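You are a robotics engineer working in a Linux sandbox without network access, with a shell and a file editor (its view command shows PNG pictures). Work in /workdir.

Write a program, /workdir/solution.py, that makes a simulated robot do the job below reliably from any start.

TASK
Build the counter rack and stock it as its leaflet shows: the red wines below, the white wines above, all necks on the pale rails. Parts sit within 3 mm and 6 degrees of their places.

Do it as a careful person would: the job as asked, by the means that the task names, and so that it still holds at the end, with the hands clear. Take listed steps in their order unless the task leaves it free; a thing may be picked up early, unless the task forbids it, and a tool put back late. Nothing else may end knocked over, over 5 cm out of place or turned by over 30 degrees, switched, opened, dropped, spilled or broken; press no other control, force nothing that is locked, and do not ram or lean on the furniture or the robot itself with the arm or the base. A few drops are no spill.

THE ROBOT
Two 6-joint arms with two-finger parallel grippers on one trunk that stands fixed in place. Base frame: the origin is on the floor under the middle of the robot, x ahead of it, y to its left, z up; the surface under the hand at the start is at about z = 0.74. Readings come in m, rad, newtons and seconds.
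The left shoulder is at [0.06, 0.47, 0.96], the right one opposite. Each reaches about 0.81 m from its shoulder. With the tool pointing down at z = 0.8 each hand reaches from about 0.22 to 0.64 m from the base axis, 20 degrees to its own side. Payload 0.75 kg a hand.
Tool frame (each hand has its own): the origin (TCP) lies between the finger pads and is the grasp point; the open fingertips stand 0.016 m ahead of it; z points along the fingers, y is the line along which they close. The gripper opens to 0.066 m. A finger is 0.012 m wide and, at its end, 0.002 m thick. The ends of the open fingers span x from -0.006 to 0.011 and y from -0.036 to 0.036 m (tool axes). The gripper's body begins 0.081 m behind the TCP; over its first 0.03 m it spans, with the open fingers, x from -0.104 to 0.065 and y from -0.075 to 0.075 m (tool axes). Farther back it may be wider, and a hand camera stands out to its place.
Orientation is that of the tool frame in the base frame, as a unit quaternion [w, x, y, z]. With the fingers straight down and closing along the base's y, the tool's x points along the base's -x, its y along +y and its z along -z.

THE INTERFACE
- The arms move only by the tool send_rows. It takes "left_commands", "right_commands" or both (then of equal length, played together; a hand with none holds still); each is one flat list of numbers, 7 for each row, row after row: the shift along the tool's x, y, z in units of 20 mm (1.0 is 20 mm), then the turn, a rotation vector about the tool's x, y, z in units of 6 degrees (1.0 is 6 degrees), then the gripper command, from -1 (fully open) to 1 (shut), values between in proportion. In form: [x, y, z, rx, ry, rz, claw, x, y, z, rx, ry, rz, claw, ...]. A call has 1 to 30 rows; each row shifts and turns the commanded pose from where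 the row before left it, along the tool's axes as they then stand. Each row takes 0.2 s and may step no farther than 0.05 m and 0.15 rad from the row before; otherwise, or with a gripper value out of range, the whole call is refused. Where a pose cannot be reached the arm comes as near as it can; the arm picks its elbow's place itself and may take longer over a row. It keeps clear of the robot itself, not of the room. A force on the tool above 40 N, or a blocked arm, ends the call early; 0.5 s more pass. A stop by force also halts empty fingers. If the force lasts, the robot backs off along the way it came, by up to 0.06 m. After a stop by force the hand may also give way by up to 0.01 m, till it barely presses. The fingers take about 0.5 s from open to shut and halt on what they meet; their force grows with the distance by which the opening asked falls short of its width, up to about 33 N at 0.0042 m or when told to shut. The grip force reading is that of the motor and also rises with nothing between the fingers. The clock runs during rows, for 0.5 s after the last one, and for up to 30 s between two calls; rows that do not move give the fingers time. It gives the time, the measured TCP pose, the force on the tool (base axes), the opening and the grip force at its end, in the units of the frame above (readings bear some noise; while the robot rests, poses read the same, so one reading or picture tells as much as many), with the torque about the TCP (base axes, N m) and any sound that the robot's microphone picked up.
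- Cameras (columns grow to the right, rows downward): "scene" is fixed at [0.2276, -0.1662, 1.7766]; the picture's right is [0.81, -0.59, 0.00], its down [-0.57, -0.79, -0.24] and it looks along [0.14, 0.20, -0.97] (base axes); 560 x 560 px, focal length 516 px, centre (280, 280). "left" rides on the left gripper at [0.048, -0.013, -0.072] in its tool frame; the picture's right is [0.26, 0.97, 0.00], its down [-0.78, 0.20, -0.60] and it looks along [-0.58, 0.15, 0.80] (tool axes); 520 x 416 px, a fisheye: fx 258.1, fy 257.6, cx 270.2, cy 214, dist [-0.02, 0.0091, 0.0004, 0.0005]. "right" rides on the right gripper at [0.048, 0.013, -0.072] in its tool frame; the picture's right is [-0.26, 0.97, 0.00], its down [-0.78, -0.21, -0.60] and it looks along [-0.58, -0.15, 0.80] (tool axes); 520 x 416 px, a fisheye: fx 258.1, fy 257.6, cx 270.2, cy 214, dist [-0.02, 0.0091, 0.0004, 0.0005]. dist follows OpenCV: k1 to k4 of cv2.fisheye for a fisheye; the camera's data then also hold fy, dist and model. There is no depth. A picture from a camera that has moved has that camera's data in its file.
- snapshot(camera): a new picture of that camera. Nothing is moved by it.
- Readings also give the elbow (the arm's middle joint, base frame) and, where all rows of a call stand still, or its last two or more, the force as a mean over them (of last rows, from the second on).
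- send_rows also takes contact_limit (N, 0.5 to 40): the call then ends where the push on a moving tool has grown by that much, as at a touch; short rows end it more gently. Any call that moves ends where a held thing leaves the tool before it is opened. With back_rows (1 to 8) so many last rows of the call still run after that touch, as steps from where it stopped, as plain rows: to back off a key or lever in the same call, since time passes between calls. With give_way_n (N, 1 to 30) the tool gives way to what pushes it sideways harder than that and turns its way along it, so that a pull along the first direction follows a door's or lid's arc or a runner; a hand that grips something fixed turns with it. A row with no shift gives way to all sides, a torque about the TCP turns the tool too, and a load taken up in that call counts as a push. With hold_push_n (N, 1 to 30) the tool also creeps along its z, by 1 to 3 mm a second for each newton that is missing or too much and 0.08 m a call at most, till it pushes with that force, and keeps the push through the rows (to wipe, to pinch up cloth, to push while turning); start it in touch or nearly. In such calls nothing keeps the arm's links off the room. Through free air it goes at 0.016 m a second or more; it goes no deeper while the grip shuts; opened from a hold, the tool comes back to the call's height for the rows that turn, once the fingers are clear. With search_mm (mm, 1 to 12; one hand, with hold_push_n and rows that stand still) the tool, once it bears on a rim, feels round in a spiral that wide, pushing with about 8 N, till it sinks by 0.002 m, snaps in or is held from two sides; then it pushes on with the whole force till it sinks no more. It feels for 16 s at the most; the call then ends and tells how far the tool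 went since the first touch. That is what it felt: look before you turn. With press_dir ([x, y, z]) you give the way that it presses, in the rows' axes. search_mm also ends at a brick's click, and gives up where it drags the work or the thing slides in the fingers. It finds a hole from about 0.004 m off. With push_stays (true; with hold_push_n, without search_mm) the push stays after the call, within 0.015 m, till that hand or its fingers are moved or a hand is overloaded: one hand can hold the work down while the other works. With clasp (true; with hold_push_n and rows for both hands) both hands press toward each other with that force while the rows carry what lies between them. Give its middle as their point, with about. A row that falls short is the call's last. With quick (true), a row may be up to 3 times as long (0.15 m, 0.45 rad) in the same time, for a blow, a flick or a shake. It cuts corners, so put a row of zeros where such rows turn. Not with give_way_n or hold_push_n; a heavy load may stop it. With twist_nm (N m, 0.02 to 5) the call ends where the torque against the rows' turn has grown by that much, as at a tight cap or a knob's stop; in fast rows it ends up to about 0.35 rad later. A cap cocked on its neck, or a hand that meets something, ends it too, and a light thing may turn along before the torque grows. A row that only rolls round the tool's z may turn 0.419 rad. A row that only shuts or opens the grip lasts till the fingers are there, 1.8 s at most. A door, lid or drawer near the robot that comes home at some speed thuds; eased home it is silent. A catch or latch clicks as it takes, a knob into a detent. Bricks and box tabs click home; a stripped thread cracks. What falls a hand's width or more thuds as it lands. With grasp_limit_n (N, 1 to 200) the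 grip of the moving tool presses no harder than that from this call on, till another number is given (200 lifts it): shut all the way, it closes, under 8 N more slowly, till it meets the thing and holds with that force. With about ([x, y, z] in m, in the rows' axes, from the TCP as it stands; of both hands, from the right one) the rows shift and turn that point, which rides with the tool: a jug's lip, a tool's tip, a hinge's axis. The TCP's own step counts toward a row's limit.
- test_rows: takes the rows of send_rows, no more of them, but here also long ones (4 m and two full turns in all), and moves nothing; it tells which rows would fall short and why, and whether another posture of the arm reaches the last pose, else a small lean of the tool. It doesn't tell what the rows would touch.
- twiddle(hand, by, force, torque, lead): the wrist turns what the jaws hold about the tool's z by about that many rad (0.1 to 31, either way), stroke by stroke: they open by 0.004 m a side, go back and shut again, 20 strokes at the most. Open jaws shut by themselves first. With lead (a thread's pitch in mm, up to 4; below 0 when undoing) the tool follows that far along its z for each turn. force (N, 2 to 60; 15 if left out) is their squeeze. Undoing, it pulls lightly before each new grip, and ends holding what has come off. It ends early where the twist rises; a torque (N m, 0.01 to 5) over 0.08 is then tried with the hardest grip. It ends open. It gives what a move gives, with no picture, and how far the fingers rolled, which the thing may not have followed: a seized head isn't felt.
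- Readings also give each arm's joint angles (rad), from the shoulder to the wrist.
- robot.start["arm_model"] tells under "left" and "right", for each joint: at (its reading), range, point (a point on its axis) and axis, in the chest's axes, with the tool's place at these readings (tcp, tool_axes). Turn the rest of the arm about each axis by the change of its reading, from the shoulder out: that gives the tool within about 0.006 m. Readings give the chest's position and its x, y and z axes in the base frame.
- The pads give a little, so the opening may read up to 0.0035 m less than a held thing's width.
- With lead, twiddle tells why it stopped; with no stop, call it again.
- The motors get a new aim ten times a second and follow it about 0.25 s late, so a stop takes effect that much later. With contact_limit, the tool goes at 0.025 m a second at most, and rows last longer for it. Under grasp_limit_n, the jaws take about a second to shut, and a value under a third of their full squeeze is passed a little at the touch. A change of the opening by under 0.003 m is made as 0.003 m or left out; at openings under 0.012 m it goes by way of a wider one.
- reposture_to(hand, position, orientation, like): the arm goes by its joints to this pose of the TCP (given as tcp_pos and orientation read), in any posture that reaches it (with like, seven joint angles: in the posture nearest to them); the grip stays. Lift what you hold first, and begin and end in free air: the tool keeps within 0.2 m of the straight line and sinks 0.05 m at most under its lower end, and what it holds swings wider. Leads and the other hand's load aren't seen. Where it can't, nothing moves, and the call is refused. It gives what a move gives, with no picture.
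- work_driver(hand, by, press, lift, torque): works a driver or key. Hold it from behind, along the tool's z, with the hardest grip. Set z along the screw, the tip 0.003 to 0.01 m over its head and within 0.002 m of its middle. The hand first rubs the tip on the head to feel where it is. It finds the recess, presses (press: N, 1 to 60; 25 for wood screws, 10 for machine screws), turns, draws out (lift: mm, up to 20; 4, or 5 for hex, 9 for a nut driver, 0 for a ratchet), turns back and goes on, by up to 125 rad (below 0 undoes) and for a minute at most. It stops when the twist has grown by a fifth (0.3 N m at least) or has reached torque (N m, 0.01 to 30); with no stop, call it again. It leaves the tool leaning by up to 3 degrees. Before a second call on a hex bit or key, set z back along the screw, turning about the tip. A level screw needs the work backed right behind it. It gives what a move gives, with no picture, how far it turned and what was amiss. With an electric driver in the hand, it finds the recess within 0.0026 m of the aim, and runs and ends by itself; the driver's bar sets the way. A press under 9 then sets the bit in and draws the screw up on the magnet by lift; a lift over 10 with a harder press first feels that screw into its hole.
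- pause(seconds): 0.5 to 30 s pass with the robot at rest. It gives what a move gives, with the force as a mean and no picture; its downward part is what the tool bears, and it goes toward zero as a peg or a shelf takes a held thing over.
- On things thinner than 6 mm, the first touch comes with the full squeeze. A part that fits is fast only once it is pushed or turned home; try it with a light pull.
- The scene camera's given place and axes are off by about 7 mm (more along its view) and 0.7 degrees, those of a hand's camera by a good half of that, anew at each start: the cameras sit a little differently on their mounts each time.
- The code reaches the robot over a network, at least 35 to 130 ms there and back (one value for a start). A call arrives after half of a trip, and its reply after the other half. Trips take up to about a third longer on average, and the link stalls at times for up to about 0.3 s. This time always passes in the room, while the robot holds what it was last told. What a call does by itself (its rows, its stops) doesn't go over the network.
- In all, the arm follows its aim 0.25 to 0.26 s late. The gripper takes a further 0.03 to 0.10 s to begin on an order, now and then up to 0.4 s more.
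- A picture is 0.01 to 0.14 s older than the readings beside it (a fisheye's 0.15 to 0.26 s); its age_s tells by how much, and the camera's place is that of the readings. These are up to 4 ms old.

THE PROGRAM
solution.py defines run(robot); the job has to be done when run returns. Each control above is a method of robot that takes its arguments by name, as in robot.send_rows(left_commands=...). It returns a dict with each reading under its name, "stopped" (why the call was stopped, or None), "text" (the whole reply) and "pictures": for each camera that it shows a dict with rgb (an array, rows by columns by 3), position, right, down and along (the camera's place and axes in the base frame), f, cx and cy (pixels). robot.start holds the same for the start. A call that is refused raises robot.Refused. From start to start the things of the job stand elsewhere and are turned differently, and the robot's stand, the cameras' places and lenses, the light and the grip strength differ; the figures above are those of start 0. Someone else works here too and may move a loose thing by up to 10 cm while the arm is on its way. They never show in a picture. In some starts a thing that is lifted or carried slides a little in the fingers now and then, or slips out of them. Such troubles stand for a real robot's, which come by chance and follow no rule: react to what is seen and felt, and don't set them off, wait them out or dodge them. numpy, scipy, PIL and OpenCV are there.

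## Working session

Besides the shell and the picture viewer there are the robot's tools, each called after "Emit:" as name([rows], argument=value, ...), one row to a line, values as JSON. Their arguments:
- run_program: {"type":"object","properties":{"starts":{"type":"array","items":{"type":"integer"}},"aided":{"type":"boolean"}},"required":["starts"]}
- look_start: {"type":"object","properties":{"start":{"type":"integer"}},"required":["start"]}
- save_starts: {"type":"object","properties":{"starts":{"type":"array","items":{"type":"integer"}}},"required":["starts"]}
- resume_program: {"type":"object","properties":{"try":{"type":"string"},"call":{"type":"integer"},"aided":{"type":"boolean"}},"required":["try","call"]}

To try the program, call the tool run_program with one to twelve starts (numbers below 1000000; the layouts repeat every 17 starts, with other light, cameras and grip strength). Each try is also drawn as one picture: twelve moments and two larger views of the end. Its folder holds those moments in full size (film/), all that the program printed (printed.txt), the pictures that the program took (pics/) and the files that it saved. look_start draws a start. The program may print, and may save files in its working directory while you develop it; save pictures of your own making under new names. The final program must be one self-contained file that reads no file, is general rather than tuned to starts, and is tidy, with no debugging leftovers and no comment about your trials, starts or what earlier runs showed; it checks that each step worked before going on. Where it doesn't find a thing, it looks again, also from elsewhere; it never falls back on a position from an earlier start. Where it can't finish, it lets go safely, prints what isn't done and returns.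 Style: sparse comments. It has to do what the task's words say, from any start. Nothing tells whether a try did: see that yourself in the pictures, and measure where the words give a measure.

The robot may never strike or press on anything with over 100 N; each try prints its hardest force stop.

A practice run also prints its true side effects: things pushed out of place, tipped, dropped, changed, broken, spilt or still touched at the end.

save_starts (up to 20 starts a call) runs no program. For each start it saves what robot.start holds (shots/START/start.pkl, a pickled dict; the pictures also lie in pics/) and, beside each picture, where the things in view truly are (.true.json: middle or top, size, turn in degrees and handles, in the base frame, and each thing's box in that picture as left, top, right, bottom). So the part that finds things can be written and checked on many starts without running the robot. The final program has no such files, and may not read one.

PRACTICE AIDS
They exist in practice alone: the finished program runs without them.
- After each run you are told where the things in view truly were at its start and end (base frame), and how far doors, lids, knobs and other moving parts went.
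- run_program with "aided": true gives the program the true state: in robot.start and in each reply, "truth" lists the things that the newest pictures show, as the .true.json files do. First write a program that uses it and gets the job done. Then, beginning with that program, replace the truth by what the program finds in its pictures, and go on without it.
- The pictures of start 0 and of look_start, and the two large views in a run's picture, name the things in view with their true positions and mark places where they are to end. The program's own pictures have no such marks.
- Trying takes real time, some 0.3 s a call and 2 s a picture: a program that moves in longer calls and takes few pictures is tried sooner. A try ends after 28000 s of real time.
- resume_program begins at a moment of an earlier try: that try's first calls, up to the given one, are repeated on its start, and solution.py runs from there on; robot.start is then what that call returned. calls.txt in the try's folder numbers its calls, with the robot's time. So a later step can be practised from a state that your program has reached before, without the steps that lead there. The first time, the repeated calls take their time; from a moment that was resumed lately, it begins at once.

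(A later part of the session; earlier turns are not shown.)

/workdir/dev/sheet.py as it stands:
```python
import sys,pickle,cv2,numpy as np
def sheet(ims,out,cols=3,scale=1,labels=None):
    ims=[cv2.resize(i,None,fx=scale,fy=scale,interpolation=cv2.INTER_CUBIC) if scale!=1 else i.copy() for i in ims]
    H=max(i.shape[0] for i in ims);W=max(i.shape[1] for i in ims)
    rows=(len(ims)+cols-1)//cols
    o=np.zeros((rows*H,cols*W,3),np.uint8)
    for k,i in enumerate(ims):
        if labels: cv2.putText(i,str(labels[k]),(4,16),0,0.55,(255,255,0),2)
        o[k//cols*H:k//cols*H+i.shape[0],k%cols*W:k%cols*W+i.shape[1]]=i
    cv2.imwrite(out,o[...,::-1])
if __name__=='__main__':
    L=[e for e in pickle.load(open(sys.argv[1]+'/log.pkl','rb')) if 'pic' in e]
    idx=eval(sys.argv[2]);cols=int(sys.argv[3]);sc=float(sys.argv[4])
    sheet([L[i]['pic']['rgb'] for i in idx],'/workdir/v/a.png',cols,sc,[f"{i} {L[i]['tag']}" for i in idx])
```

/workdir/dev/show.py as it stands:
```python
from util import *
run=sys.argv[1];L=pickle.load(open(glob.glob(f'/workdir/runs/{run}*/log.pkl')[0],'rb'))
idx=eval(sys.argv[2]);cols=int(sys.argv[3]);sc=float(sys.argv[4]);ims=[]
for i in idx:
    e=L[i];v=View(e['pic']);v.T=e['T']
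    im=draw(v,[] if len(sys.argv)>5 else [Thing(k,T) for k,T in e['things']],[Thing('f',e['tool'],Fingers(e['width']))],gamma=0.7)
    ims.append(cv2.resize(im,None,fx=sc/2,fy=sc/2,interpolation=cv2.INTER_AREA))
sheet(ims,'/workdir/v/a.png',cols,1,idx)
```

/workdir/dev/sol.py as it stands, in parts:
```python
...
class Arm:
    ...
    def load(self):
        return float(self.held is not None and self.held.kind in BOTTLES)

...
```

```bash
cd /workdir; grep -nE "TAKE|PUT|JUDGE|STOPPED|TROUBLE|FREE|SURVEY|TEXT" runs/015_start35/trace.txt | cut -c1-260 | head -70
```

```text
21:  46.6 SURVEY 10 re[421 137 776] wh[420 -353 776] wh[420 -441 776] re[421 226 776] da[565 110 765] pa[663 -209 752] po[530 -136 786] po[499 37 786] po[391 -295 786] po[397 284 776]
22:  46.6 TAKE post right cost 0.2 [0.530 -0.136 0.786] -> [0.454 -0.268 0.785] grip [2 0 14] tool z [0.21 0.03 -0.98] x [-0.97 -0.14 -0.21] 
34:  91.1 PUT aside cost 0.2 [0.454 -0.268 0.785] tool z [-0.06 0.19 -0.98]
50: 109.8 TAKE red left cost 6.1 [0.420 0.138 0.776] -> [0.422 -0.072 0.796] grip [-2 -0 -13] tool z [0.50 -0.12 -0.86] x [0.87 0.08 0.50] 
65: 138.7 PUT slot cost 3.0 [0.422 -0.073 0.796] tool z [0.51 -0.18 -0.84]
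95: 161.9 JUDGE red [-0.0 0.0 0.5] 0.0 deg seated
96: 161.9 TAKE red right cost 0.5 [0.421 -0.072 0.796] -> [0.422 -0.144 0.796] grip [-4 0 -21] tool z [0.10 0.07 -0.99] x [-0.99 0.01 -0.10] 
109: 186.2 PUT slot cost 0.2 [0.422 -0.144 0.796] tool z [0.10 0.06 -0.99]
136: 203.4 JUDGE red [0.0 -0.0 0.5] 0.0 deg seated
137: 203.4 TAKE red left cost 7.6 [0.421 0.225 0.776] -> [0.422 -0.072 0.796] grip [-7 -3 -21] tool z [0.11 -0.40 -0.91] x [-0.99 -0.05 -0.10] 
151: 223.7 PUT slot cost 3.1 [0.422 -0.072 0.796] tool z [0.11 -0.46 -0.88]
169: 240.3 JUDGE red [-0.0 -0.0 -0.3] 0.0 deg seated
170: 240.3 TAKE post left cost 0.4 [0.499 0.036 0.786] -> [0.482 -0.019 0.813] grip [-0 0 14] tool z [0.13 -0.39 -0.91] x [-0.28 0.87 -0.41] 
184: 257.0 PUT slot cost 0.2 [0.481 -0.020 0.813] tool z [0.17 -0.35 -0.92]
211: 277.4 JUDGE post [0.1 0.0 0.9] 0.7 deg seated
212: 277.4 TAKE post right cost 0.3 [0.390 -0.295 0.786] -> [0.481 -0.197 0.813] grip [3 0 13] tool z [0.06 -0.09 -0.99] x [-0.56 0.82 -0.10] 
228: 300.3 PUT slot cost 0.1 [0.481 -0.197 0.813] tool z [0.05 0.10 -0.99]
249: 321.3 JUDGE post [-0.6 0.1 0.2] 0.1 deg seated
250: 321.3 TAKE post left cost 0.3 [0.395 0.285 0.776] -> [0.367 -0.019 0.813] grip [2 0 14] tool z [-0.13 -0.16 -0.98] x [0.60 0.77 -0.21] 
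263: 344.2 PUT slot cost 0.1 [0.367 -0.019 0.813] tool z [0.06 -0.21 -0.98]
288: 368.0 TROUBLE the post part is not where it should be
289: 368.0 FREE HANDS
311: 417.4 SURVEY 10 re[423 -144 795] wh[421 -353 776] wh[414 -442 776] re[424 -75 796] pa[663 -209 751] po[454 -269 786] po[481 -16 812] po[479 -195 813] da[592 108 762] po[475 -227 786]
312: 417.4 JUDGE red [0.1 0.4 -0.7] 1.4 deg seated
313: 417.4 JUDGE red [0.0 3.0 -1.9] 0.4 deg NOT SEATED
314: 417.4 JUDGE post [-0.4 2.9 -0.1] 0.1 deg seated
315: 417.4 JUDGE post [-2.2 1.4 0.0] 0.1 deg seated
316: 417.4 TAKE red right cost 4.3 [0.424 -0.075 0.796] -> [0.422 -0.072 0.796] grip [-5 -1 -20] tool z [0.31 -0.20 -0.93] x [-0.95 -0.07 -0.30] 
330: 452.2 PUT slot cost 1.6 [0.422 -0.072 0.796] tool z [0.29 -0.18 -0.94]
369: 480.3 STOPPED stopped in row 2 (right hand): the force on the tool passed its limit at 40 N (the readings are from after the stop); the commanded pose is now the measured one
370: 480.3 TROUBLE the right arm was stopped: stopped in row 2 (right hand): the force on the tool passed its limit at 40 N (the readings are from after the stop); the commanded pose is now the measured one
371: 480.3 FREE HANDS
374: 483.1 PUT aside cost 1.6 [0.580 -0.387 0.776] tool z [-0.21 0.19 -0.96]
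375: 487.9 STOPPED stopped in row 6 (right hand): the force on the tool passed its limit at 40 N (the readings are from after the stop); the commanded pose is now the measured one
376: 487.9 TROUBLE the right arm was stopped: stopped in row 6 (right hand): the force on the tool passed its limit at 40 N (the readings are from after the stop); the commanded pose is now the measured one
379: 491.0 PUT aside cost 1.9 [0.573 -0.288 0.776] tool z [0.16 -0.23 -0.96]
414: 566.2 SURVEY 10 re[421 -146 796] wh[421 -353 776] wh[421 -441 776] re[583 -289 776] pa[663 -210 751] po[455 -269 786] po[481 -17 813] po[480 -198 812] da[592 108 762] po[470 -217 786]
415: 566.2 JUDGE red [-0.1 2.5 1.2] 1.1 deg seated
416: 566.2 JUDGE post [-0.4 2.2 0.1] 0.1 deg seated
417: 566.2 JUDGE post [-1.5 -0.8 -0.1] 0.1 deg seated
418: 566.2 TAKE red right cost 2.6 [0.583 -0.289 0.776] -> [0.422 -0.072 0.796] grip [-3 -0 -14] tool z [0.15 0.20 -0.97] x [0.05 0.98 0.21] 
432: 595.9 PUT slot cost 1.9 [0.422 -0.072 0.796] tool z [0.22 -0.13 -0.97]
471: 641.6 TROUBLE the right hand's picture does not match the work place
472: 641.6 FREE HANDS
475: 644.9 PUT aside cost 1.5 [0.581 -0.380 0.776] tool z [0.12 -0.22 -0.97]
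512: 727.3 SURVEY 9 re[422 -143 796] wh[421 -353 776] wh[421 -441 776] re[587 -379 776] pa[663 -209 751] po[454 -268 786] po[481 -198 812] da[592 108 761] po[469 -217 785]
513: 727.3 JUDGE red [-0.4 -0.4 0.3] 0.9 deg seated
514: 727.3 JUDGE post [-1.0 -0.8 -0.0] 0.1 deg seated
515: 727.3 TAKE red right cost 4.7 [0.587 -0.379 0.776] -> [0.422 -0.072 0.796] grip [-4 -0 -22] tool z [-0.00 -0.00 -1.00] x [-0.06 -1.00 0.00] 
529: 758.9 PUT slot cost 4.5 [0.422 -0.072 0.796] tool z [-0.01 -0.01 -1.00]
572: 798.4 JUDGE red [-0.0 0.0 2.7] 0.0 deg seated
573: 798.4 TAKE post right cost 0.5 [0.469 -0.217 0.786] -> [0.366 -0.021 0.813] grip [2 0 14] tool z [0.14 0.15 -0.98] x [-0.65 -0.73 -0.21] 
588: 816.3 TROUBLE the fingers missed the post part
589: 816.3 FREE HANDS
611: 861.4 SURVEY 8 re[420 -143 796] wh[420 -353 776] wh[420 -441 776] re[422 -72 797] pa[663 -210 751] po[454 -268 786] po[493 -193 813] da[592 108 762]
612: 861.4 JUDGE red [-0.3 -0.3 12.0] 0.3 deg NOT SEATED
613: 861.4 JUDGE red [-1.3 0.1 6.3] 0.7 deg NOT SEATED
614: 861.4 JUDGE post [-0.3 0.5 0.2] 0.1 deg seated
615: 861.4 TAKE red right cost 3.0 [0.420 -0.143 0.796] -> [0.432 -0.143 0.796] grip [-4 1 -21] tool z [0.10 0.28 -0.96] x [-0.99 -0.02 -0.11] 
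624: 888.9 STOPPED stopped in row 5 (right hand): the force on the tool passed its limit at 51 N (the readings are from after the stop); the commanded pose is now the measured one
625: 888.9 TROUBLE the right arm was stopped: stopped in row 5 (right hand): the force on the tool passed its limit at 51 N (the readings are from after the stop); the commanded pose is now the measured one
626: 888.9 FREE HANDS
648: 930.9 SURVEY 8 re[461 -141 796] wh[421 -353 776] wh[421 -441 776] re[424 -71 797] pa[663 -210 751] po[454 -269 786] po[495 -193 813] da[592 108 761]
649: 930.9 JUDGE red [-0.4 -0.5 -27.9] 0.4 deg NOT SEATED
650: 930.9 JUDGE red [-1.5 -0.0 5.5] 0.4 deg NOT SEATED
651: 930.9 JUDGE post [0.6 0.1 0.1] 0.1 deg seated
652: 930.9 TAKE red right cost 4.9 [0.424 -0.071 0.797] -> [0.595 -0.346 0.776] grip [-2 -0 -13] tool z [0.50 -0.10 -0.86] x [0.87 0.11 0.49] 
668: 978.4 PUT aside cost 1.0 [0.595 -0.346 0.776] tool z [0.09 0.49 -0.87]
680:1003.6 TROUBLE a red part is out of reach
681:1003.6 FREE HANDS
```

View /workdir/runs/015_start35/film.png

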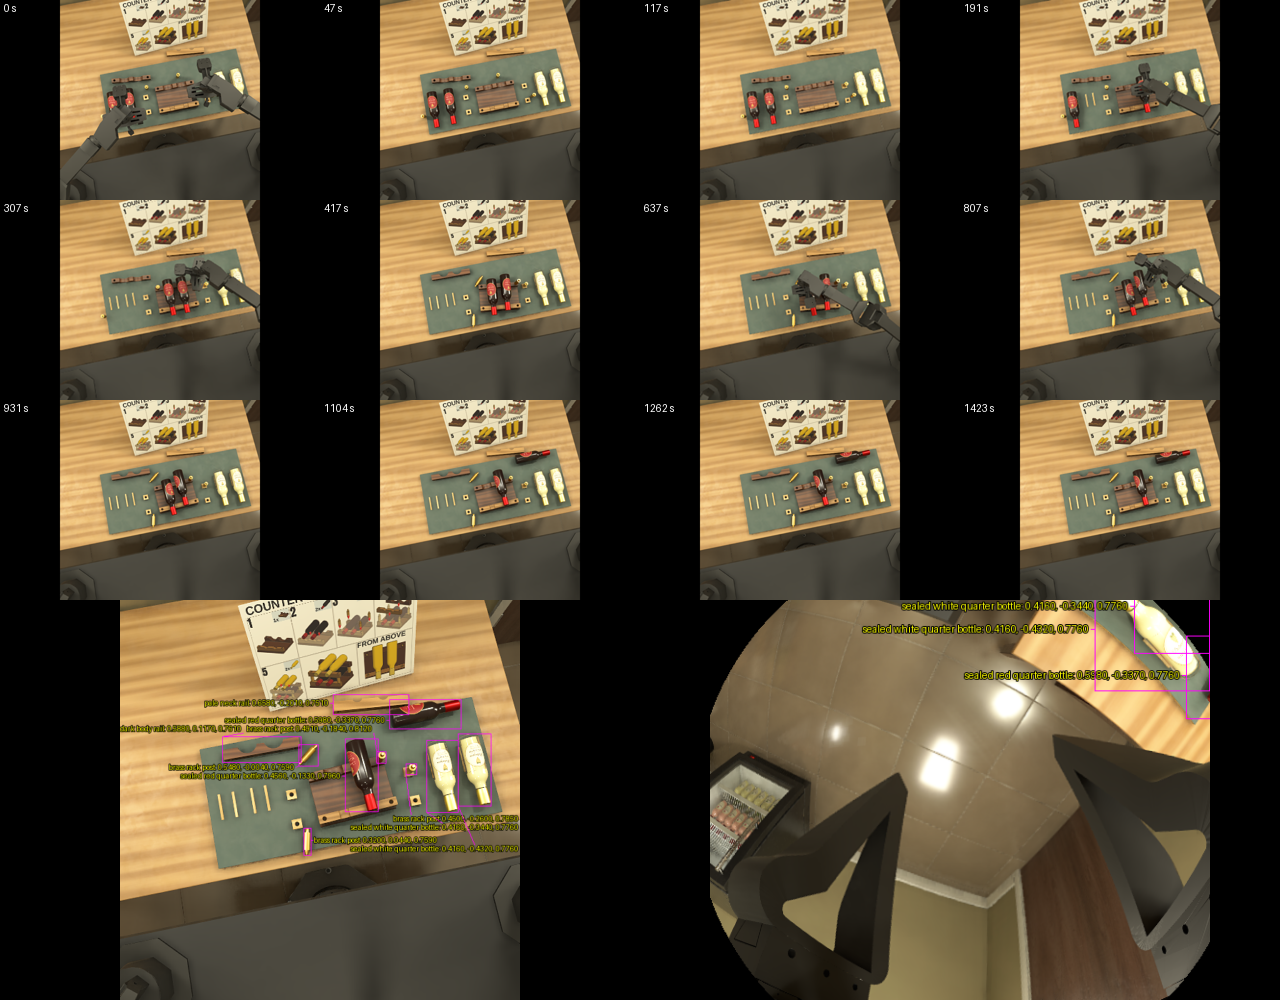

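```bash
cd /workdir && sed -n 250,372p runs/015_start35/trace.txt | cut -c1-230
```

```text
 321.3 TAKE post left cost 0.3 [0.395 0.285 0.776] -> [0.367 -0.019 0.813] grip [2 0 14] tool z [-0.13 -0.16 -0.98] x [0.60 0.77 -0.21] 
 326.9    follow 20 miss [-1.3 1.0 0.7] [-1 -7 4 0 1 0] F [7 -7 3] w 32.0
 335.5    follow 22 miss [-0.3 -0.0 0.6] [1 -3 2 -3 -1 1] F [-0 0 4] w 32.0
 335.5 look 66 c200 l 0.2s d[-0.8 -0.4 0.5][-0.1 0.2 0.0] board 0.60 base 0.00/0 focus 0.62/80 moved[-0.1 -0.6 -0.0] err[-0.8 -0.2 0.5] tilt 0
 337.6    follow 5 miss [0.4 -0.5 0.3] [1 -1 1 -5 -3 4] F [0 0 3] w 32.0
 337.6   settled 0.6
 339.0    follow 3 miss [-1.0 0.1 -1.4] [1 2 4 -5 -4 7] F [-1 2 4] w 32.0
 339.0 look 67 c203 l 0.2s d[0.9 -0.6 1.0][-0.2 -0.1 0.1] board 0.57 base 0.00/0 focus 0.65/97 moved[0.1 0.1 -0.0] err[-0.6 -0.1 0.5] tilt 0
 340.2    follow 1 miss [-0.3 0.1 -0.3] [0 1 0 -0 1 0] F [-1 2 4] w 32.0
 340.2   settled 0.4
 341.6 grip 0.0 -> 16.8
 344.2    follow 9 miss [-1.0 1.6 -1.3] [-0 3 1 8 3 -4] F [1 0 -9] w 16.8
 344.2 look 68 c207 l 0.2s d[-0.4 -0.4 -0.3][0.1 0.0 0.1] board 0.56 base 0.00/0 held 0.68/84 slid[-0.1 0.1 -2.1][-0.6 0.5 0.2] err[-0.4 -0.1 1.2] tilt 0
 344.2 PUT slot cost 0.1 [0.367 -0.019 0.813] tool z [0.06 -0.21 -0.98]
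 349.5    follow 20 miss [-1.6 0.2 -1.6] [-2 2 2 0 2 -1] F [-7 11 -1] w 16.8
 349.5 look 69 c209 l 0.2s d[-0.3 -0.1 -0.9][-0.1 -0.1 0.1] board 0.75 base 0.64/300 held 0.74/86 slid[0.8 -0.2 -1.6][-0.3 -0.8 -0.3] err[-0.9 0.8 0.5] tilt 0
 351.2    follow 3 miss [-0.4 1.5 -0.5] [2 -1 3 -4 4 5] F [-9 13 1] w 16.8
 352.2    follow 1 miss [0.4 -0.1 -0.5] [0 2 -2 2 0 -6] F [-2 4 -1] w 16.8
 352.2   settled 0.8
 352.2 look 70 c212 l 0.2s d[0.2 -0.1 -0.0][-0.0 -0.0 0.1] board 0.78 base 0.60/271 held 0.69/86 slid[0.0 -0.0 0.0][0.1 0.1 -0.1] err[-0.7 1.0 0.8] tilt 1
 352.2   settled 1.1
 354.4    follow 6 miss [3.4 -4.8 14.0] [0 -17 -13 0 2 -2] F [2 -2 13] w 16.8
 354.4 look 71 c214 l 0.2s d[-0.3 -0.2 0.1][-0.0 -0.1 -0.1] board 0.76 base 0.62/289 held 0.62/90 slid[-0.9 0.1 -0.8][0.2 4.1 -0.1] err[-0.0 0.2 0.5] tilt 6
 355.9    follow 2 miss [-0.5 1.2 -0.4] [0 -2 5 1 1 2] F [5 -7 -6] w 16.8
 355.9 look 72 c216 l 0.2s d[0.1 0.5 -1.3][0.1 0.2 0.1] board 0.78 base 0.61/286 held 0.74/88 slid[0.7 -0.1 0.4][0.6 2.7 0.3] err[-0.7 1.5 -0.7] tilt 6
 357.6    follow 3 miss [2.1 -0.7 0.6] [3 4 -10 -1 5 6] F [10 -16 -6] w 16.8
 358.6    follow 1 miss [-1.3 2.0 -1.9] [0 0 5 1 4 2] F [0 -1 -6] w 16.8
 359.5    follow 1 miss [1.0 -1.0 0.5] [0 0 0 1 -7 -2] F [4 -9 -4] w 16.8
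 360.5    follow 1 miss [0.6 -0.6 0.3] [0 0 0 1 -4 3] F [5 -6 -5] w 16.8
 361.5    follow 1 miss [-0.5 0.8 -0.3] [0 0 0 1 5 -2] F [-2 1 -4] w 16.8
 361.5   settled 2.0
 361.5 look 73 c222 l 0.2s d[0.4 -0.2 -0.4][-0.0 -0.1 0.1] board 0.80 base 0.57/295 held 0.75/88 slid[-0.1 0.0 0.1][0.1 -0.0 0.2] err[-0.4 0.5 -0.1] tilt 2
 361.5   settled 1.2
 363.8    follow 6 miss [0.5 -1.9 2.0] [-1 2 -10 -1 6 1] F [2 -3 4] w 16.8
 363.8 look 74 c224 l 0.2s d[0.2 0.1 -0.3][0.1 -0.0 -0.1] board 0.79 base 0.55/264 held 0.76/88 slid[0.1 -0.0 -0.3][-0.0 3.5 -0.1] err[-0.9 0.3 0.4] tilt 5
 365.9 grip 31.8 -> 32.0
 368.0    follow 7 miss [-0.2 -0.4 0.8] [-2 -1 -0 5 -0 -1] F [1 0 -7] w 32.0
 368.0 look 75 c227 l 0.7s d[-0.1 0.9 -1.4][-0.2 -0.5 -0.1] board 0.68 base 0.14/313 focus 0.28/79 moved[0.0 0.0 0.0] err[-57.5 53.0 16.5] tilt 90
 368.0 TROUBLE the post part is not where it should be
 368.0 FREE HANDS
 370.2 grip 47.0 -> 46.8
 372.4    follow 7 miss [0.0 -0.4 1.6] [-1 -2 -2 4 0 -2] F [1 -2 -6] w 46.8
 378.8    follow 27 miss [2.2 -0.6 0.6] [-6 -2 0 -2 -6 -3] F [7 6 2] w 46.8
 384.8    follow 25 miss [-0.2 1.7 -0.8] [1 -2 6 1 1 4] F [-8 12 -3] w 46.8
 387.7    follow 9 miss [0.5 0.2 0.9] [0 1 -4 1 3 -0] F [-9 12 -2] w 46.8
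 390.2    follow 7 miss [-0.9 -0.6 1.4] [-1 -2 -1 -2 4 0] F [19 -14 4] w 46.8
 393.3    follow 10 miss [0.9 -1.4 1.7] [-0 -0 -6 -3 0 -3] F [12 -8 1] w 46.8
 393.3 look 76 c232 l 0.6s d[-1.4 -0.9 0.1][-0.1 -0.0 0.1] board 0.73 base 0.17/245
 393.3 look 77 c234 l 0.6s d[-1.4 -0.7 1.0][0.1 -0.3 -0.0] board 0.76 base 0.17/132
 393.3 look 78 c236 l 0.3s d[-0.3 0.5 0.5][0.0 -0.0 0.1] board 0.80 base 0.00/0
 393.3 look 79 c238 l 0.2s d[-0.8 -0.1 -0.9][0.1 -0.2 -0.1] board 0.77 base 0.28/46
 399.5    follow 17 miss [-0.2 -1.7 -0.1] [-6 -4 4 3 1 -7] F [6 5 3] w 46.8
 403.9    follow 17 miss [0.2 1.0 1.1] [1 2 -6 2 4 0] F [-7 -6 -4] w 32.0
 406.9    follow 10 miss [-0.7 -0.1 -0.9] [0 -1 4 1 -1 2] F [-12 -6 -2] w 32.0
 409.4    follow 7 miss [-1.0 -1.5 3.8] [-3 -10 3 0 2 -1] F [13 2 -1] w 32.0
 412.7    follow 11 miss [-0.1 1.0 0.2] [2 1 -2 2 2 7] F [12 2 -0] w 32.0
 412.7 look 80 c241 r 0.6s d[-0.2 0.7 0.6][0.0 0.2 0.1] board 0.74 base 0.14/235
 412.7 look 81 c243 r 0.5s d[-1.1 0.8 2.9][0.2 -0.0 0.1] board 0.73 base 0.22/103
 412.7 look 82 c245 r 0.1s d[-0.2 -0.7 -1.2][-0.0 0.2 0.1] board 0.72 base 0.00/0
 412.7 look 83 c247 r 0.2s d[0.1 0.4 -0.5][-0.1 -0.1 -0.1] board 0.73 base 0.27/39
 417.4    follow 11 miss [-0.5 1.0 1.9] [-1 -6 -1 3 4 0] F [7 -8 4] w 32.0
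 417.4 SURVEY 10 re[423 -144 795] wh[421 -353 776] wh[414 -442 776] re[424 -75 796] pa[663 -209 751] po[454 -269 786] po[481 -16 812] po[479 -195 813] da[592 108 762] po[475 -227 786]
 417.4 JUDGE red [0.1 0.4 -0.7] 1.4 deg seated
 417.4 JUDGE red [0.0 3.0 -1.9] 0.4 deg NOT SEATED
 417.4 JUDGE post [-0.4 2.9 -0.1] 0.1 deg seated
 417.4 JUDGE post [-2.2 1.4 0.0] 0.1 deg seated
 417.4 TAKE red right cost 4.3 [0.424 -0.075 0.796] -> [0.422 -0.072 0.796] grip [-5 -1 -20] tool z [0.31 -0.20 -0.93] x [-0.95 -0.07 -0.30] 
 441.1    follow 26 miss [-2.3 3.0 -0.8] [6 3 -4 2 -0 4] F [1 1 3] w 64.0
 441.1 look 84 c251 r 0.2s d[0.6 -0.6 -2.3][-0.2 -0.1 -0.1] board 0.66 base 0.14/161 focus 0.62/129 moved[-2.0 -10.2 -0.6] err[-1.7 -13.3 -1.0] tilt 90
 442.8    follow 3 miss [-0.7 -0.5 0.0] [0 -1 3 0 1 1] F [13 18 -4] w 64.0
 442.8 look 85 c253 r 0.2s d[-0.1 0.6 0.8][0.0 -0.0 -0.0] board 0.66 base 0.14/220 focus 0.59/127 moved[0.7 0.1 0.1] err[-1.0 -13.2 -0.9] tilt 90
 444.9    follow 5 miss [-0.1 0.9 0.7] [2 -3 3 -2 -5 1] F [2 4 4] w 64.0
 444.9   settled 0.9
 446.3    follow 3 miss [-0.8 -2.7 -4.1] [-2 7 1 2 6 -4] F [-10 -12 2] w 64.0
 446.3 look 86 c256 r 0.6s d[0.9 -0.0 -0.1][-0.0 -0.2 -0.1] board 0.61 base 0.12/80 focus 0.43/123 moved[0.6 -0.2 0.5] err[-0.4 -13.3 -0.4] tilt 90
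 448.0    follow 1 miss [-0.3 0.7 0.3] [0 0 -2 4 1 1] F [3 2 1] w 64.0
 448.0   settled 0.8
 449.6 grip 0.0 -> 51.1
 452.2    follow 9 miss [-0.1 0.1 -1.4] [0 7 -8 1 7 1] F [2 2 -11] w 51.1
 452.2 look 87 c260 r 0.6s d[0.0 0.7 0.4][0.0 0.1 0.1] board 0.64 base 0.11/174 held 0.58/123 slid[0.0 0.1 -0.9][1.2 -0.5 -0.6] err[-1.9 -12.7 0.1] tilt 90
 452.2 PUT slot cost 1.6 [0.422 -0.072 0.796] tool z [0.29 -0.18 -0.94]
 454.9    follow 5 miss [-2.5 0.6 -2.1] [2 1 4 5 -2 -2] F [9 11 -6] w 51.1
 454.9 look 88 c262 r 0.2s d[0.5 -0.2 0.0][-0.0 -0.1 -0.2] board 0.67 base 0.09/96 held 0.59/124 slid[-0.0 0.0 0.1][0.0 -0.2 -0.1] err[-1.7 -12.6 0.5] tilt 90
 456.5    follow 3 miss [0.6 1.5 3.5] [1 -5 -3 -2 1 -3] F [1 4 4] w 51.1
 457.5    follow 1 miss [-0.5 1.6 3.5] [2 -6 0 2 -0 0] F [-0 0 3] w 51.1
 458.5    follow 1 miss [-1.7 1.0 0.8] [5 0 -2 -4 6 1] F [-11 -14 2] w 51.1
 459.5    follow 1 miss [-1.6 1.0 1.2] [4 -2 0 -1 3 0] F [-9 -8 4] w 51.1
 460.5    follow 1 miss [0.5 0.2 1.0] [0 -1 -1 -1 0 -3] F [-2 -1 2] w 51.1
 460.5   settled 0.6
 460.5 look 89 c268 r 0.3s d[-0.7 0.6 -0.6][0.1 -0.1 0.2] board 0.65 base 0.09/59 held 0.55/128 slid[1.0 -0.1 3.0][-0.0 -7.3 0.1] err[-2.2 -12.9 -0.2] tilt 98
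 460.5   settled 3.7
 461.9    follow 1 miss [2.9 -0.5 2.2] [-5 -2 -5 2 -0 4] F [-12 -15 0] w 51.1
 462.9    follow 1 miss [2.4 1.2 4.7] [-2 -4 -9 0 3 -5] F [-7 -8 3] w 51.1
 463.9    follow 1 miss [1.4 0.8 3.6] [0 -6 0 -3 -3 6] F [-1 -2 4] w 50.7
 464.8    follow 1 miss [0.3 1.1 2.0] [2 -2 -2 -3 0 6] F [-12 -14 4] w 50.7
 464.8   settled 1.1
 464.8 look 90 c273 r 0.2s d[0.1 -0.2 -0.1][-0.1 0.2 0.0] board 0.63 base 0.13/97 held 0.54/132 slid[-0.4 0.1 1.5][-0.2 -4.4 0.3] err[-1.5 -13.3 -0.0] tilt 95
 464.8   settled 1.7
 466.1    follow 1 miss [2.5 0.4 3.0] [-4 -9 6 2 -13 -3] F [-11 -13 3] w 50.7
 467.1    follow 1 miss [2.9 0.5 3.7] [-2 -2 -8 -4 1 -2] F [-11 -13 3] w 50.7
 468.1    follow 1 miss [0.8 -0.1 -0.2] [0 1 0 -3 -2 2] F [-9 -11 3] w 50.7
 468.1   settled 0.6
 468.1 look 91 c277 r 0.2s d[-0.3 0.6 0.4][-0.0 0.1 0.1] board 0.63 base 0.16/111 held 0.50/133 slid[-0.9 0.4 0.2][0.3 -4.7 0.4] err[-0.1 -12.2 1.5] tilt 97
 468.1   settled 1.8
 469.3    follow 1 miss [-0.2 -1.9 -0.5] [-4 -4 9 5 -2 -6] F [-14 -16 2] w 50.3
 470.3    follow 1 miss [-0.4 -0.8 -0.1] [0 4 -7 -1 11 8] F [-16 -19 1] w 50.3
 470.3   settled 0.9
 470.3 look 92 c280 r 0.6s d[0.2 -0.5 -0.9][-0.1 0.1 -0.2] board 0.59 base 0.15/139 held 0.46/135 slid[0.6 -0.3 1.9][-0.1 -5.6 0.0] err[-0.6 -12.8 0.6] tilt 97
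 470.3   settled 3.2
 472.4    follow 3 miss [-0.5 -0.9 8.2] [-1 -12 -3 1 18 12] F [-19 -20 11] w 50.3
 473.4    follow 1 miss [-0.3 -0.7 8.6] [0 -12 -5 -1 19 11] F [7 8 17] w 50.3
 474.4    follow 1 miss [-0.4 -0.8 8.5] [0 -11 -7 -1 21 9] F [-17 -19 17] w 50.3
 475.4    follow 1 miss [0.7 -1.2 8.5] [-2 -15 0 -1 14 9] F [-1 -1 21] w 50.3
 476.4    follow 1 miss [0.8 -1.4 8.5] [-4 -15 0 4 14 4] F [-5 -4 22] w 50.3
 476.4   settled 4.5
 476.4 look 93 c286 r 0.7s d[-1.0 -0.9 0.3][0.2 -0.1 0.1] board 0.62 base 0.17/160 held 0.50/138 slid[1.5 -0.1 2.1][0.3 -7.4 -0.2] err[-2.6 -12.6 -0.5] tilt 98
 476.4   settled 7.7
 478.1    follow 1 miss [-0.2 -1.7 4.7] [-2 -12 9 -0 6 -10] F [-16 -19 17] w 49.9
 479.1    follow 1 miss [0.6 -1.7 5.9] [-3 -15 10 0 5 -18] F [-17 -19 18] w 49.9
 480.3 STOPPED stopped in row 2 (right hand): the force on the tool passed its limit at 40 N (the readings are from after the stop); the commanded pose is now the measured one
 480.3 TROUBLE the right arm was stopped: stopped in row 2 (right hand): the force on the tool passed its limit at 40 N (the readings are from after the stop); the commanded pose is now the measured one
 480.3 FREE HANDS
 481.5 grip 0.0 -> 49.5
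```

```bash
cd /workdir && cat > dev/hist.py <<'EOF'
from util import *
# truth history: prints when a not-held thing changes place
run=sys.argv[1];L=pickle.load(open(glob.glob(f'/workdir/runs/{run}*/log.pkl')[0],'rb'))
pat=sys.argv[2].split(',');thr=float(sys.argv[3]) if len(sys.argv)>3 else 0.0012
last={}
for i,e in enumerate(L):
    tr=e['truth']; tr=tr['things'] if isinstance(tr,dict) else tr
    for t in tr or []:
        if any(p in t['name'] for p in pat):
            c=np.array(t['centre']);k=t['name']
            if k not in last or np.abs(c-last[k][0]).max()>thr or abs(t.get('turn',t.get('turned',0))-last[k][1])>1.5:
                last[k]=(c,t.get('turn',t.get('turned',0)))
                print(i,k,c,{a:b for a,b in t.items() if a in('turn','turned','tilt','yaw')})
EOF
cd dev; python - <<'EOF'
from util import *
L=pickle.load(open('/workdir/runs/015_start35/log.pkl','rb'))
tr=L[74]['truth']; print(type(tr)); print(tr if isinstance(tr,list) else tr.keys()); 
EOF
```

```text
<class 'list'>
[{'name': 'brass rack post', 'centre': [0.477, -0.012, 0.812], 'size': [0.018, 0.018, 0.071], 'yaw': -75.0, 'tilt': 0, 'foot_top_z': [0.777, 0.848]}, {'name': 'brass rack post', 'centre': [0.45, -0.261, 0.785], 'size': [0.018, 0.018, 0.071], 'yaw': -147.0, 'tilt': 0, 'foot_top_z': [0.75, 0.821]}, {'name': 'brass rack post', 'centre': [0.363, -0.013, 0.813], 'size': [0.018, 0.018, 0.071], 'yaw': 30.0, 'tilt': 5, 'foot_top_z': [0.777, 0.849]}, {'name': 'brass rack post', 'centre': [0.476, -0.189, 0.812], 'size': [0.018, 0.018, 0.071], 'yaw': -133.0, 'tilt': 0, 'foot_top_z': [0.777, 0.848]}, {'name': 'pale neck rail', 'centre': [0.658, -0.201, 0.751], 'size': [0.208, 0.022, 0.028], 'yaw': -96.0, 'tilt': 90, 'foot_top_z': [0.74, 0.762]}, {'name': 'dark body rail', 'centre': [0.56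, 0.118, 0.764], 'size': [0.208, 0.022, 0.028], 'yaw': -96.0, 'tilt': 0, 'foot_top_z': [0.75, 0.778]}, {'name': 'sealed red quarter bottle', 'centre': [0.417, -0.137, 0.796], 'size': [0.051, 0.051, 0.188], 'yaw': 90.0, 'tilt': 90, 'foot_top_z': [0.769, 0.823]}, {'name': 'sealed red quarter bottle', 'centre': [0.418, -0.064, 0.796], 'size': [0.051, 0.051, 0.188], 'yaw': 90.0, 'tilt': 90, 'foot_top_z': [0.768, 0.824]}, {'name': 'sealed white quarter bottle', 'centre': [0.415, -0.345, 0.776], 'size': [0.051, 0.051, 0.188], 'yaw': 90.0, 'tilt': 90, 'foot_top_z': [0.751, 0.802]}, {'name': 'sealed white quarter bottle', 'centre': [0.415, -0.433, 0.776], 'size': [0.051, 0.051, 0.188], 'yaw': 90.0, 'tilt': 90, 'foot_top_z': [0.751, 0.802]}, {'name': 'bottle rack base', 'centre': [0.419, -0.1, 0.77], 'size': [0.208, 0.15, 0.04], 'yaw': -90.0, 'tilt': 0, 'foot_top_z': [0.75, 0.79]}, {'name': 'counter rack work board', 'centre': [0.459, -0.1, 0.751], 'size': [0.77, 0.33, 0.022], 'yaw': -90.0, 'tilt': 0, 'foot_top_z': [0.74, 0.762]}, {'name': 'counter rack leaflet', 'centre': [0.807, -0.126, 0.873], 'size': [0.42, 0.193, 0.265], 'yaw': -86.0, 'tilt': 0, 'foot_top_z': [0.74, 1.005]}]
```

```bash
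cd /workdir/dev && python show.py 015_start35 "[70,71,73,74,75,76]" 3 0.9 raw; sed -n 220,232p ../runs/015_start35/calls.txt | cut -c1-200
```

```text
220 360.5 s send_rows
221 361.5 s send_rows
222 361.6 s snapshot
223 363.8 s send_rows
224 363.9 s snapshot
225 365.9 s send_rows
226 368.0 s send_rows
227 368.1 s snapshot
228 370.2 s send_rows
229 372.4 s send_rows
230 378.8 s send_rows
231 384.8 s send_rows
232 384.9 s snapshot
```

View /workdir/v/a.png

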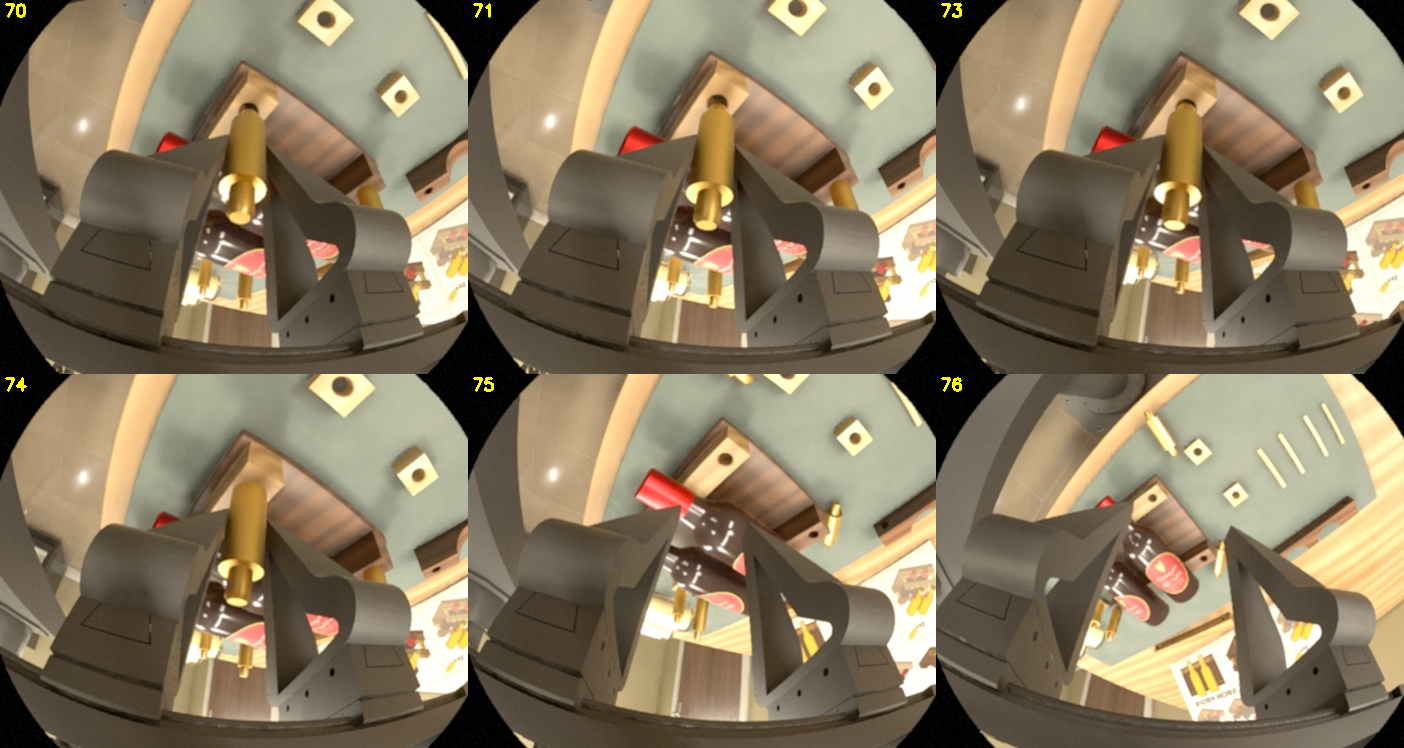

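```bash
cd /workdir/dev && sed -i "s/t.get('turn',t.get('turned',0))/t['yaw']/g" hist.py && python hist.py 015_start35 base,dark,pale | head -40; python - <<'EOF'
from util import *
L=pickle.load(open('/workdir/runs/015_start35/log.pkl','rb'))
for i in (74,75,76):
    print(i,[(t['name'][-9:],t['centre'],t['yaw'],t['tilt']) for t in L[i]['truth'] if 'white' not in t['name'] and 'counter' not in t['name']])
EOF
```

```text
0 pale neck rail [ 0.658 -0.201  0.751] {'yaw': -96.0, 'tilt': 90}
0 dark body rail [0.56  0.118 0.764] {'yaw': -96.0, 'tilt': 0}
0 bottle rack base [ 0.419 -0.1    0.77 ] {'yaw': -90.0, 'tilt': 0}
75 dark body rail [0.587 0.116 0.761] {'yaw': -91.0, 'tilt': 90}
75 bottle rack base [ 0.417 -0.114  0.77 ] {'yaw': -96.0, 'tilt': 0}
94 bottle rack base [ 0.418 -0.112  0.77 ] {'yaw': -97.0, 'tilt': 0}
115 bottle rack base [ 0.42 -0.11  0.77] {'yaw': -97.0, 'tilt': 0}
134 bottle rack base [ 0.421 -0.108  0.77 ] {'yaw': -97.0, 'tilt': 0}
135 bottle rack base [ 0.426 -0.099  0.77 ] {'yaw': -88.0, 'tilt': 0}
154 bottle rack base [ 0.428 -0.098  0.77 ] {'yaw': -87.0, 'tilt': 0}
74 [('rack post', [0.477, -0.012, 0.812], -75.0, 0), ('rack post', [0.45, -0.261, 0.785], -147.0, 0), ('rack post', [0.363, -0.013, 0.813], 30.0, 5), ('rack post', [0.476, -0.189, 0.812], -133.0, 0), ('neck rail', [0.658, -0.201, 0.751], -96.0, 90), ('body rail', [0.56, 0.118, 0.764], -96.0, 0), ('er bottle', [0.417, -0.137, 0.796], 90.0, 90), ('er bottle', [0.418, -0.064, 0.796], 90.0, 90), ('rack base', [0.419, -0.1, 0.77], -90.0, 0)]
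75 [('rack post', [0.522, -0.025, 0.759], 46.0, 90), ('rack post', [0.45, -0.261, 0.785], -147.0, 0), ('rack post', [0.319, 0.043, 0.759], -103.0, 90), ('rack post', [0.465, -0.214, 0.818], -120.0, 11), ('neck rail', [0.658, -0.201, 0.751], -96.0, 90), ('body rail', [0.587, 0.116, 0.761], -91.0, 90), ('er bottle', [0.427, -0.151, 0.796], 84.0, 90), ('er bottle', [0.417, -0.078, 0.796], 84.0, 90), ('rack base', [0.417, -0.114, 0.77], -96.0, 0)]
76 [('rack post', [0.522, -0.025, 0.759], 46.0, 90), ('rack post', [0.45, -0.261, 0.785], -147.0, 0), ('rack post', [0.319, 0.043, 0.759], -103.0, 90), ('rack post', [0.465, -0.214, 0.818], -120.0, 11), ('neck rail', [0.658, -0.201, 0.751], -96.0, 90), ('body rail', [0.587, 0.116, 0.761], -91.0, 90), ('er bottle', [0.427, -0.151, 0.796], 84.0, 90), ('er bottle', [0.417, -0.078, 0.796], 84.0, 90), ('rack base', [0.417, -0.114, 0.77], -96.0, 0)]
```

```bash
cd /workdir && F='TAKE|PUT|JUDGE|STOPPED|TROUBLE|FREE|SURVEY|TEXT'; echo ==41; grep -nE "$F" runs/015_start41/trace.txt | grep -v "TROUBLE the .* arm was stopped" | cut -c1-170 | head -48; cd dev; python hist.py 015_start41 base,dark,pale | head -20
```

```text
==41
21:  46.7 SURVEY 10 re[391 88 776] wh[390 -402 776] re[390 177 776] wh[391 -490 776] pa[606 -360 764] da[606 -49 762] po[295 -77 786] po[515 -33 785] po[524 -286 786] po[
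22:  46.7 TAKE post right cost 0.3 [0.291 -0.176 0.786] -> [0.344 0.003 0.785] grip [2 0 14] tool z [-0.21 0.01 -0.98] x [0.98 -0.07 -0.21] 
35:  97.6 PUT aside cost 0.1 [0.344 0.003 0.785] tool z [-0.07 0.20 -0.98]
73: 128.6 TAKE red right cost 6.0 [0.391 0.089 0.776] -> [0.392 -0.193 0.796] grip [-7 3 -20] tool z [0.20 0.40 -0.89] x [-0.98 0.08 -0.19] 
86: 144.7 PUT slot cost 1.8 [0.392 -0.193 0.796] tool z [0.21 0.41 -0.89]
104: 159.2 JUDGE red [-0.0 -0.0 -0.7] 0.0 deg seated
105: 159.2 TAKE red left cost 7.1 [0.391 0.177 0.776] -> [0.392 -0.121 0.796] grip [-7 -3 -20] tool z [0.22 -0.39 -0.89] x [-0.98 -0.11 -0.19] 
118: 178.1 PUT slot cost 3.2 [0.392 -0.121 0.796] tool z [0.21 -0.47 -0.86]
139: 197.2 JUDGE red [-0.0 0.0 1.5] 0.0 deg seated
140: 197.2 TAKE post right cost 0.7 [0.295 -0.077 0.786] -> [0.337 -0.246 0.813] grip [4 0 13] tool z [0.00 0.00 -1.00] x [0.81 -0.59 0.00] 
154: 225.3 PUT slot cost 0.2 [0.337 -0.247 0.813] tool z [-0.00 0.01 -1.00]
167: 239.0 JUDGE post [0.2 -0.3 0.3] 0.2 deg seated
168: 239.0 TAKE post right cost 0.4 [0.516 -0.033 0.786] -> [0.452 -0.068 0.813] grip [1 0 14] tool z [0.30 0.09 -0.95] x [-0.91 -0.26 -0.31] 
181: 253.6 PUT slot cost 0.1 [0.451 -0.068 0.813] tool z [0.04 0.31 -0.95]
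197: 270.1 JUDGE post [-0.4 -0.3 0.2] 0.3 deg seated
198: 270.1 TAKE post right cost 0.2 [0.344 0.004 0.786] -> [0.452 -0.246 0.813] grip [3 0 13] tool z [0.05 0.09 -0.99] x [-0.43 -0.90 -0.10] 
210: 283.0 PUT slot cost 0.1 [0.452 -0.246 0.813] tool z [0.01 0.10 -0.99]
233: 300.7 JUDGE post [-0.1 0.3 0.6] 0.2 deg seated
234: 300.7 TAKE post right cost 0.2 [0.525 -0.286 0.786] -> [0.336 -0.068 0.813] grip [4 0 13] tool z [-0.00 -0.00 -1.00] x [-0.91 -0.41 0.00] 
246: 313.2 PUT slot cost 0.1 [0.336 -0.069 0.813] tool z [-0.01 0.00 -1.00]
282: 341.3 JUDGE post [0.3 0.6 -0.0] 0.2 deg seated
283: 341.3 TAKE pale right cost 0.4 [0.608 -0.361 0.763] -> [0.337 -0.158 0.849] grip [0 -4 11] tool z [-0.16 0.00 -0.99] x [-0.41 0.91 0.07] 
299: 361.4 PUT slot cost 0.0 [0.337 -0.158 0.849] tool z [0.03 0.00 -1.00]
300: 363.6 STOPPED stopped in row 7 (right hand): the held thing left the tool; the commanded pose is now the measured one
302: 363.6 FREE HANDS
324: 409.8 SURVEY 10 re[394 -193 796] wh[390 -402 776] re[392 -121 796] wh[390 -490 776] da[606 -49 763] po[337 -246 812] po[451 -68 812] po[337 -68 813] po[452 -246 812]
325: 409.8 JUDGE red [-0.4 -0.4 -1.1] 0.3 deg seated
326: 409.8 JUDGE red [-0.3 -0.0 0.6] 0.1 deg seated
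327: 409.8 JUDGE post [0.1 0.7 -0.0] 0.1 deg seated
328: 409.8 JUDGE post [-0.2 -0.1 -0.0] 0.3 deg seated
329: 409.8 JUDGE post [0.2 0.3 0.1] 0.0 deg seated
330: 409.8 JUDGE post [0.3 0.7 -0.1] 0.2 deg seated
331: 409.8 TAKE pale right cost 0.6 [0.614 -0.349 0.762] -> [0.337 -0.158 0.849] grip [0 -4 11] tool z [-0.09 0.02 -1.00] x [-0.59 0.80 0.07] 
346: 427.7 PUT slot cost 0.2 [0.337 -0.158 0.849] tool z [-0.03 -0.01 -1.00]
370: 448.0 TEXT heard: thud
373: 449.9 TEXT heard: thud, thud, thud
379: 451.9 TROUBLE the right hand's picture does not match the work place
380: 451.9 FREE HANDS
383: 455.3 PUT aside cost 0.3 [0.553 -0.383 0.764] tool z [-0.01 0.01 -1.00]
416: 514.8 SURVEY 8 re[395 -193 796] wh[391 -402 776] re[389 -123 795] wh[391 -490 776] da[606 -49 762] po[333 -67 813] pa[554 -383 764] po[670 -131 749]
417: 514.8 JUDGE red [-0.3 0.2 -3.8] 0.1 deg NOT SEATED
418: 514.8 JUDGE red [0.1 2.2 2.0] 0.6 deg NOT SEATED
419: 514.8 JUDGE post [-1.8 1.7 0.1] 0.1 deg seated
420: 514.8 TAKE red right cost 2.8 [0.395 -0.193 0.796] -> [0.391 -0.193 0.796] grip [-6 3 -22] tool z [-0.11 0.40 -0.91] x [-0.99 -0.04 0.10] 
436: 548.4 PUT slot cost 0.7 [0.391 -0.193 0.796] tool z [-0.09 0.42 -0.90]
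454: 564.2 STOPPED stopped in row 2 (right hand): the force on the tool passed its limit at 40 N (the readings are from after the stop); the commanded pose is now the mea
456: 564.2 FREE HANDS
459: 567.0 PUT aside cost 4.5 [0.334 0.113 0.776] tool z [0.39 0.16 -0.91]
0 pale neck rail [ 0.582 -0.354  0.763] {'yaw': -65.0, 'tilt': 10}
0 dark body rail [ 0.581 -0.042  0.762] {'yaw': 100.0, 'tilt': 18}
0 bottle rack base [ 0.369 -0.15   0.77 ] {'yaw': -90.0, 'tilt': 0}
74 pale neck rail [ 0.581 -0.354  0.806] {'yaw': -66.0, 'tilt': 10}
75 pale neck rail [ 0.589 -0.341  0.762] {'yaw': -54.0, 'tilt': 7}
86 pale neck rail [ 0.587 -0.343  0.803] {'yaw': -54.0, 'tilt': 7}
87 pale neck rail [ 0.313 -0.152  0.893] {'yaw': -90.0, 'tilt': 0}
88 pale neck rail [ 0.311 -0.151  0.865] {'yaw': -90.0, 'tilt': 1}
90 pale neck rail [ 0.312 -0.149  0.866] {'yaw': -90.0, 'tilt': 0}
91 pale neck rail [ 0.315 -0.145  0.862] {'yaw': -90.0, 'tilt': 1}
92 pale neck rail [ 0.315 -0.144  0.869] {'yaw': -90.0, 'tilt': 1}
92 bottle rack base [ 0.332 -0.146  0.77 ] {'yaw': -102.0, 'tilt': 0}
93 pale neck rail [ 0.31  -0.15   0.865] {'yaw': -89.0, 'tilt': 1}
94 pale neck rail [ 0.53  -0.375  0.795] {'yaw': -82.0, 'tilt': 1}
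95 pale neck rail [ 0.529 -0.375  0.769] {'yaw': -82.0, 'tilt': 1}
96 pale neck rail [ 0.529 -0.375  0.764] {'yaw': -82.0, 'tilt': 1}
113 bottle rack base [ 0.334 -0.144  0.77 ] {'yaw': -101.0, 'tilt': 0}
166 bottle rack base [ 0.336 -0.142  0.77 ] {'yaw': -101.0, 'tilt': 0}
186 dark body rail [ 0.583 -0.041  0.762] {'yaw': 100.0, 'tilt': 18}
189 bottle rack base [ 0.337 -0.14   0.77 ] {'yaw': -101.0, 'tilt': 0}
```

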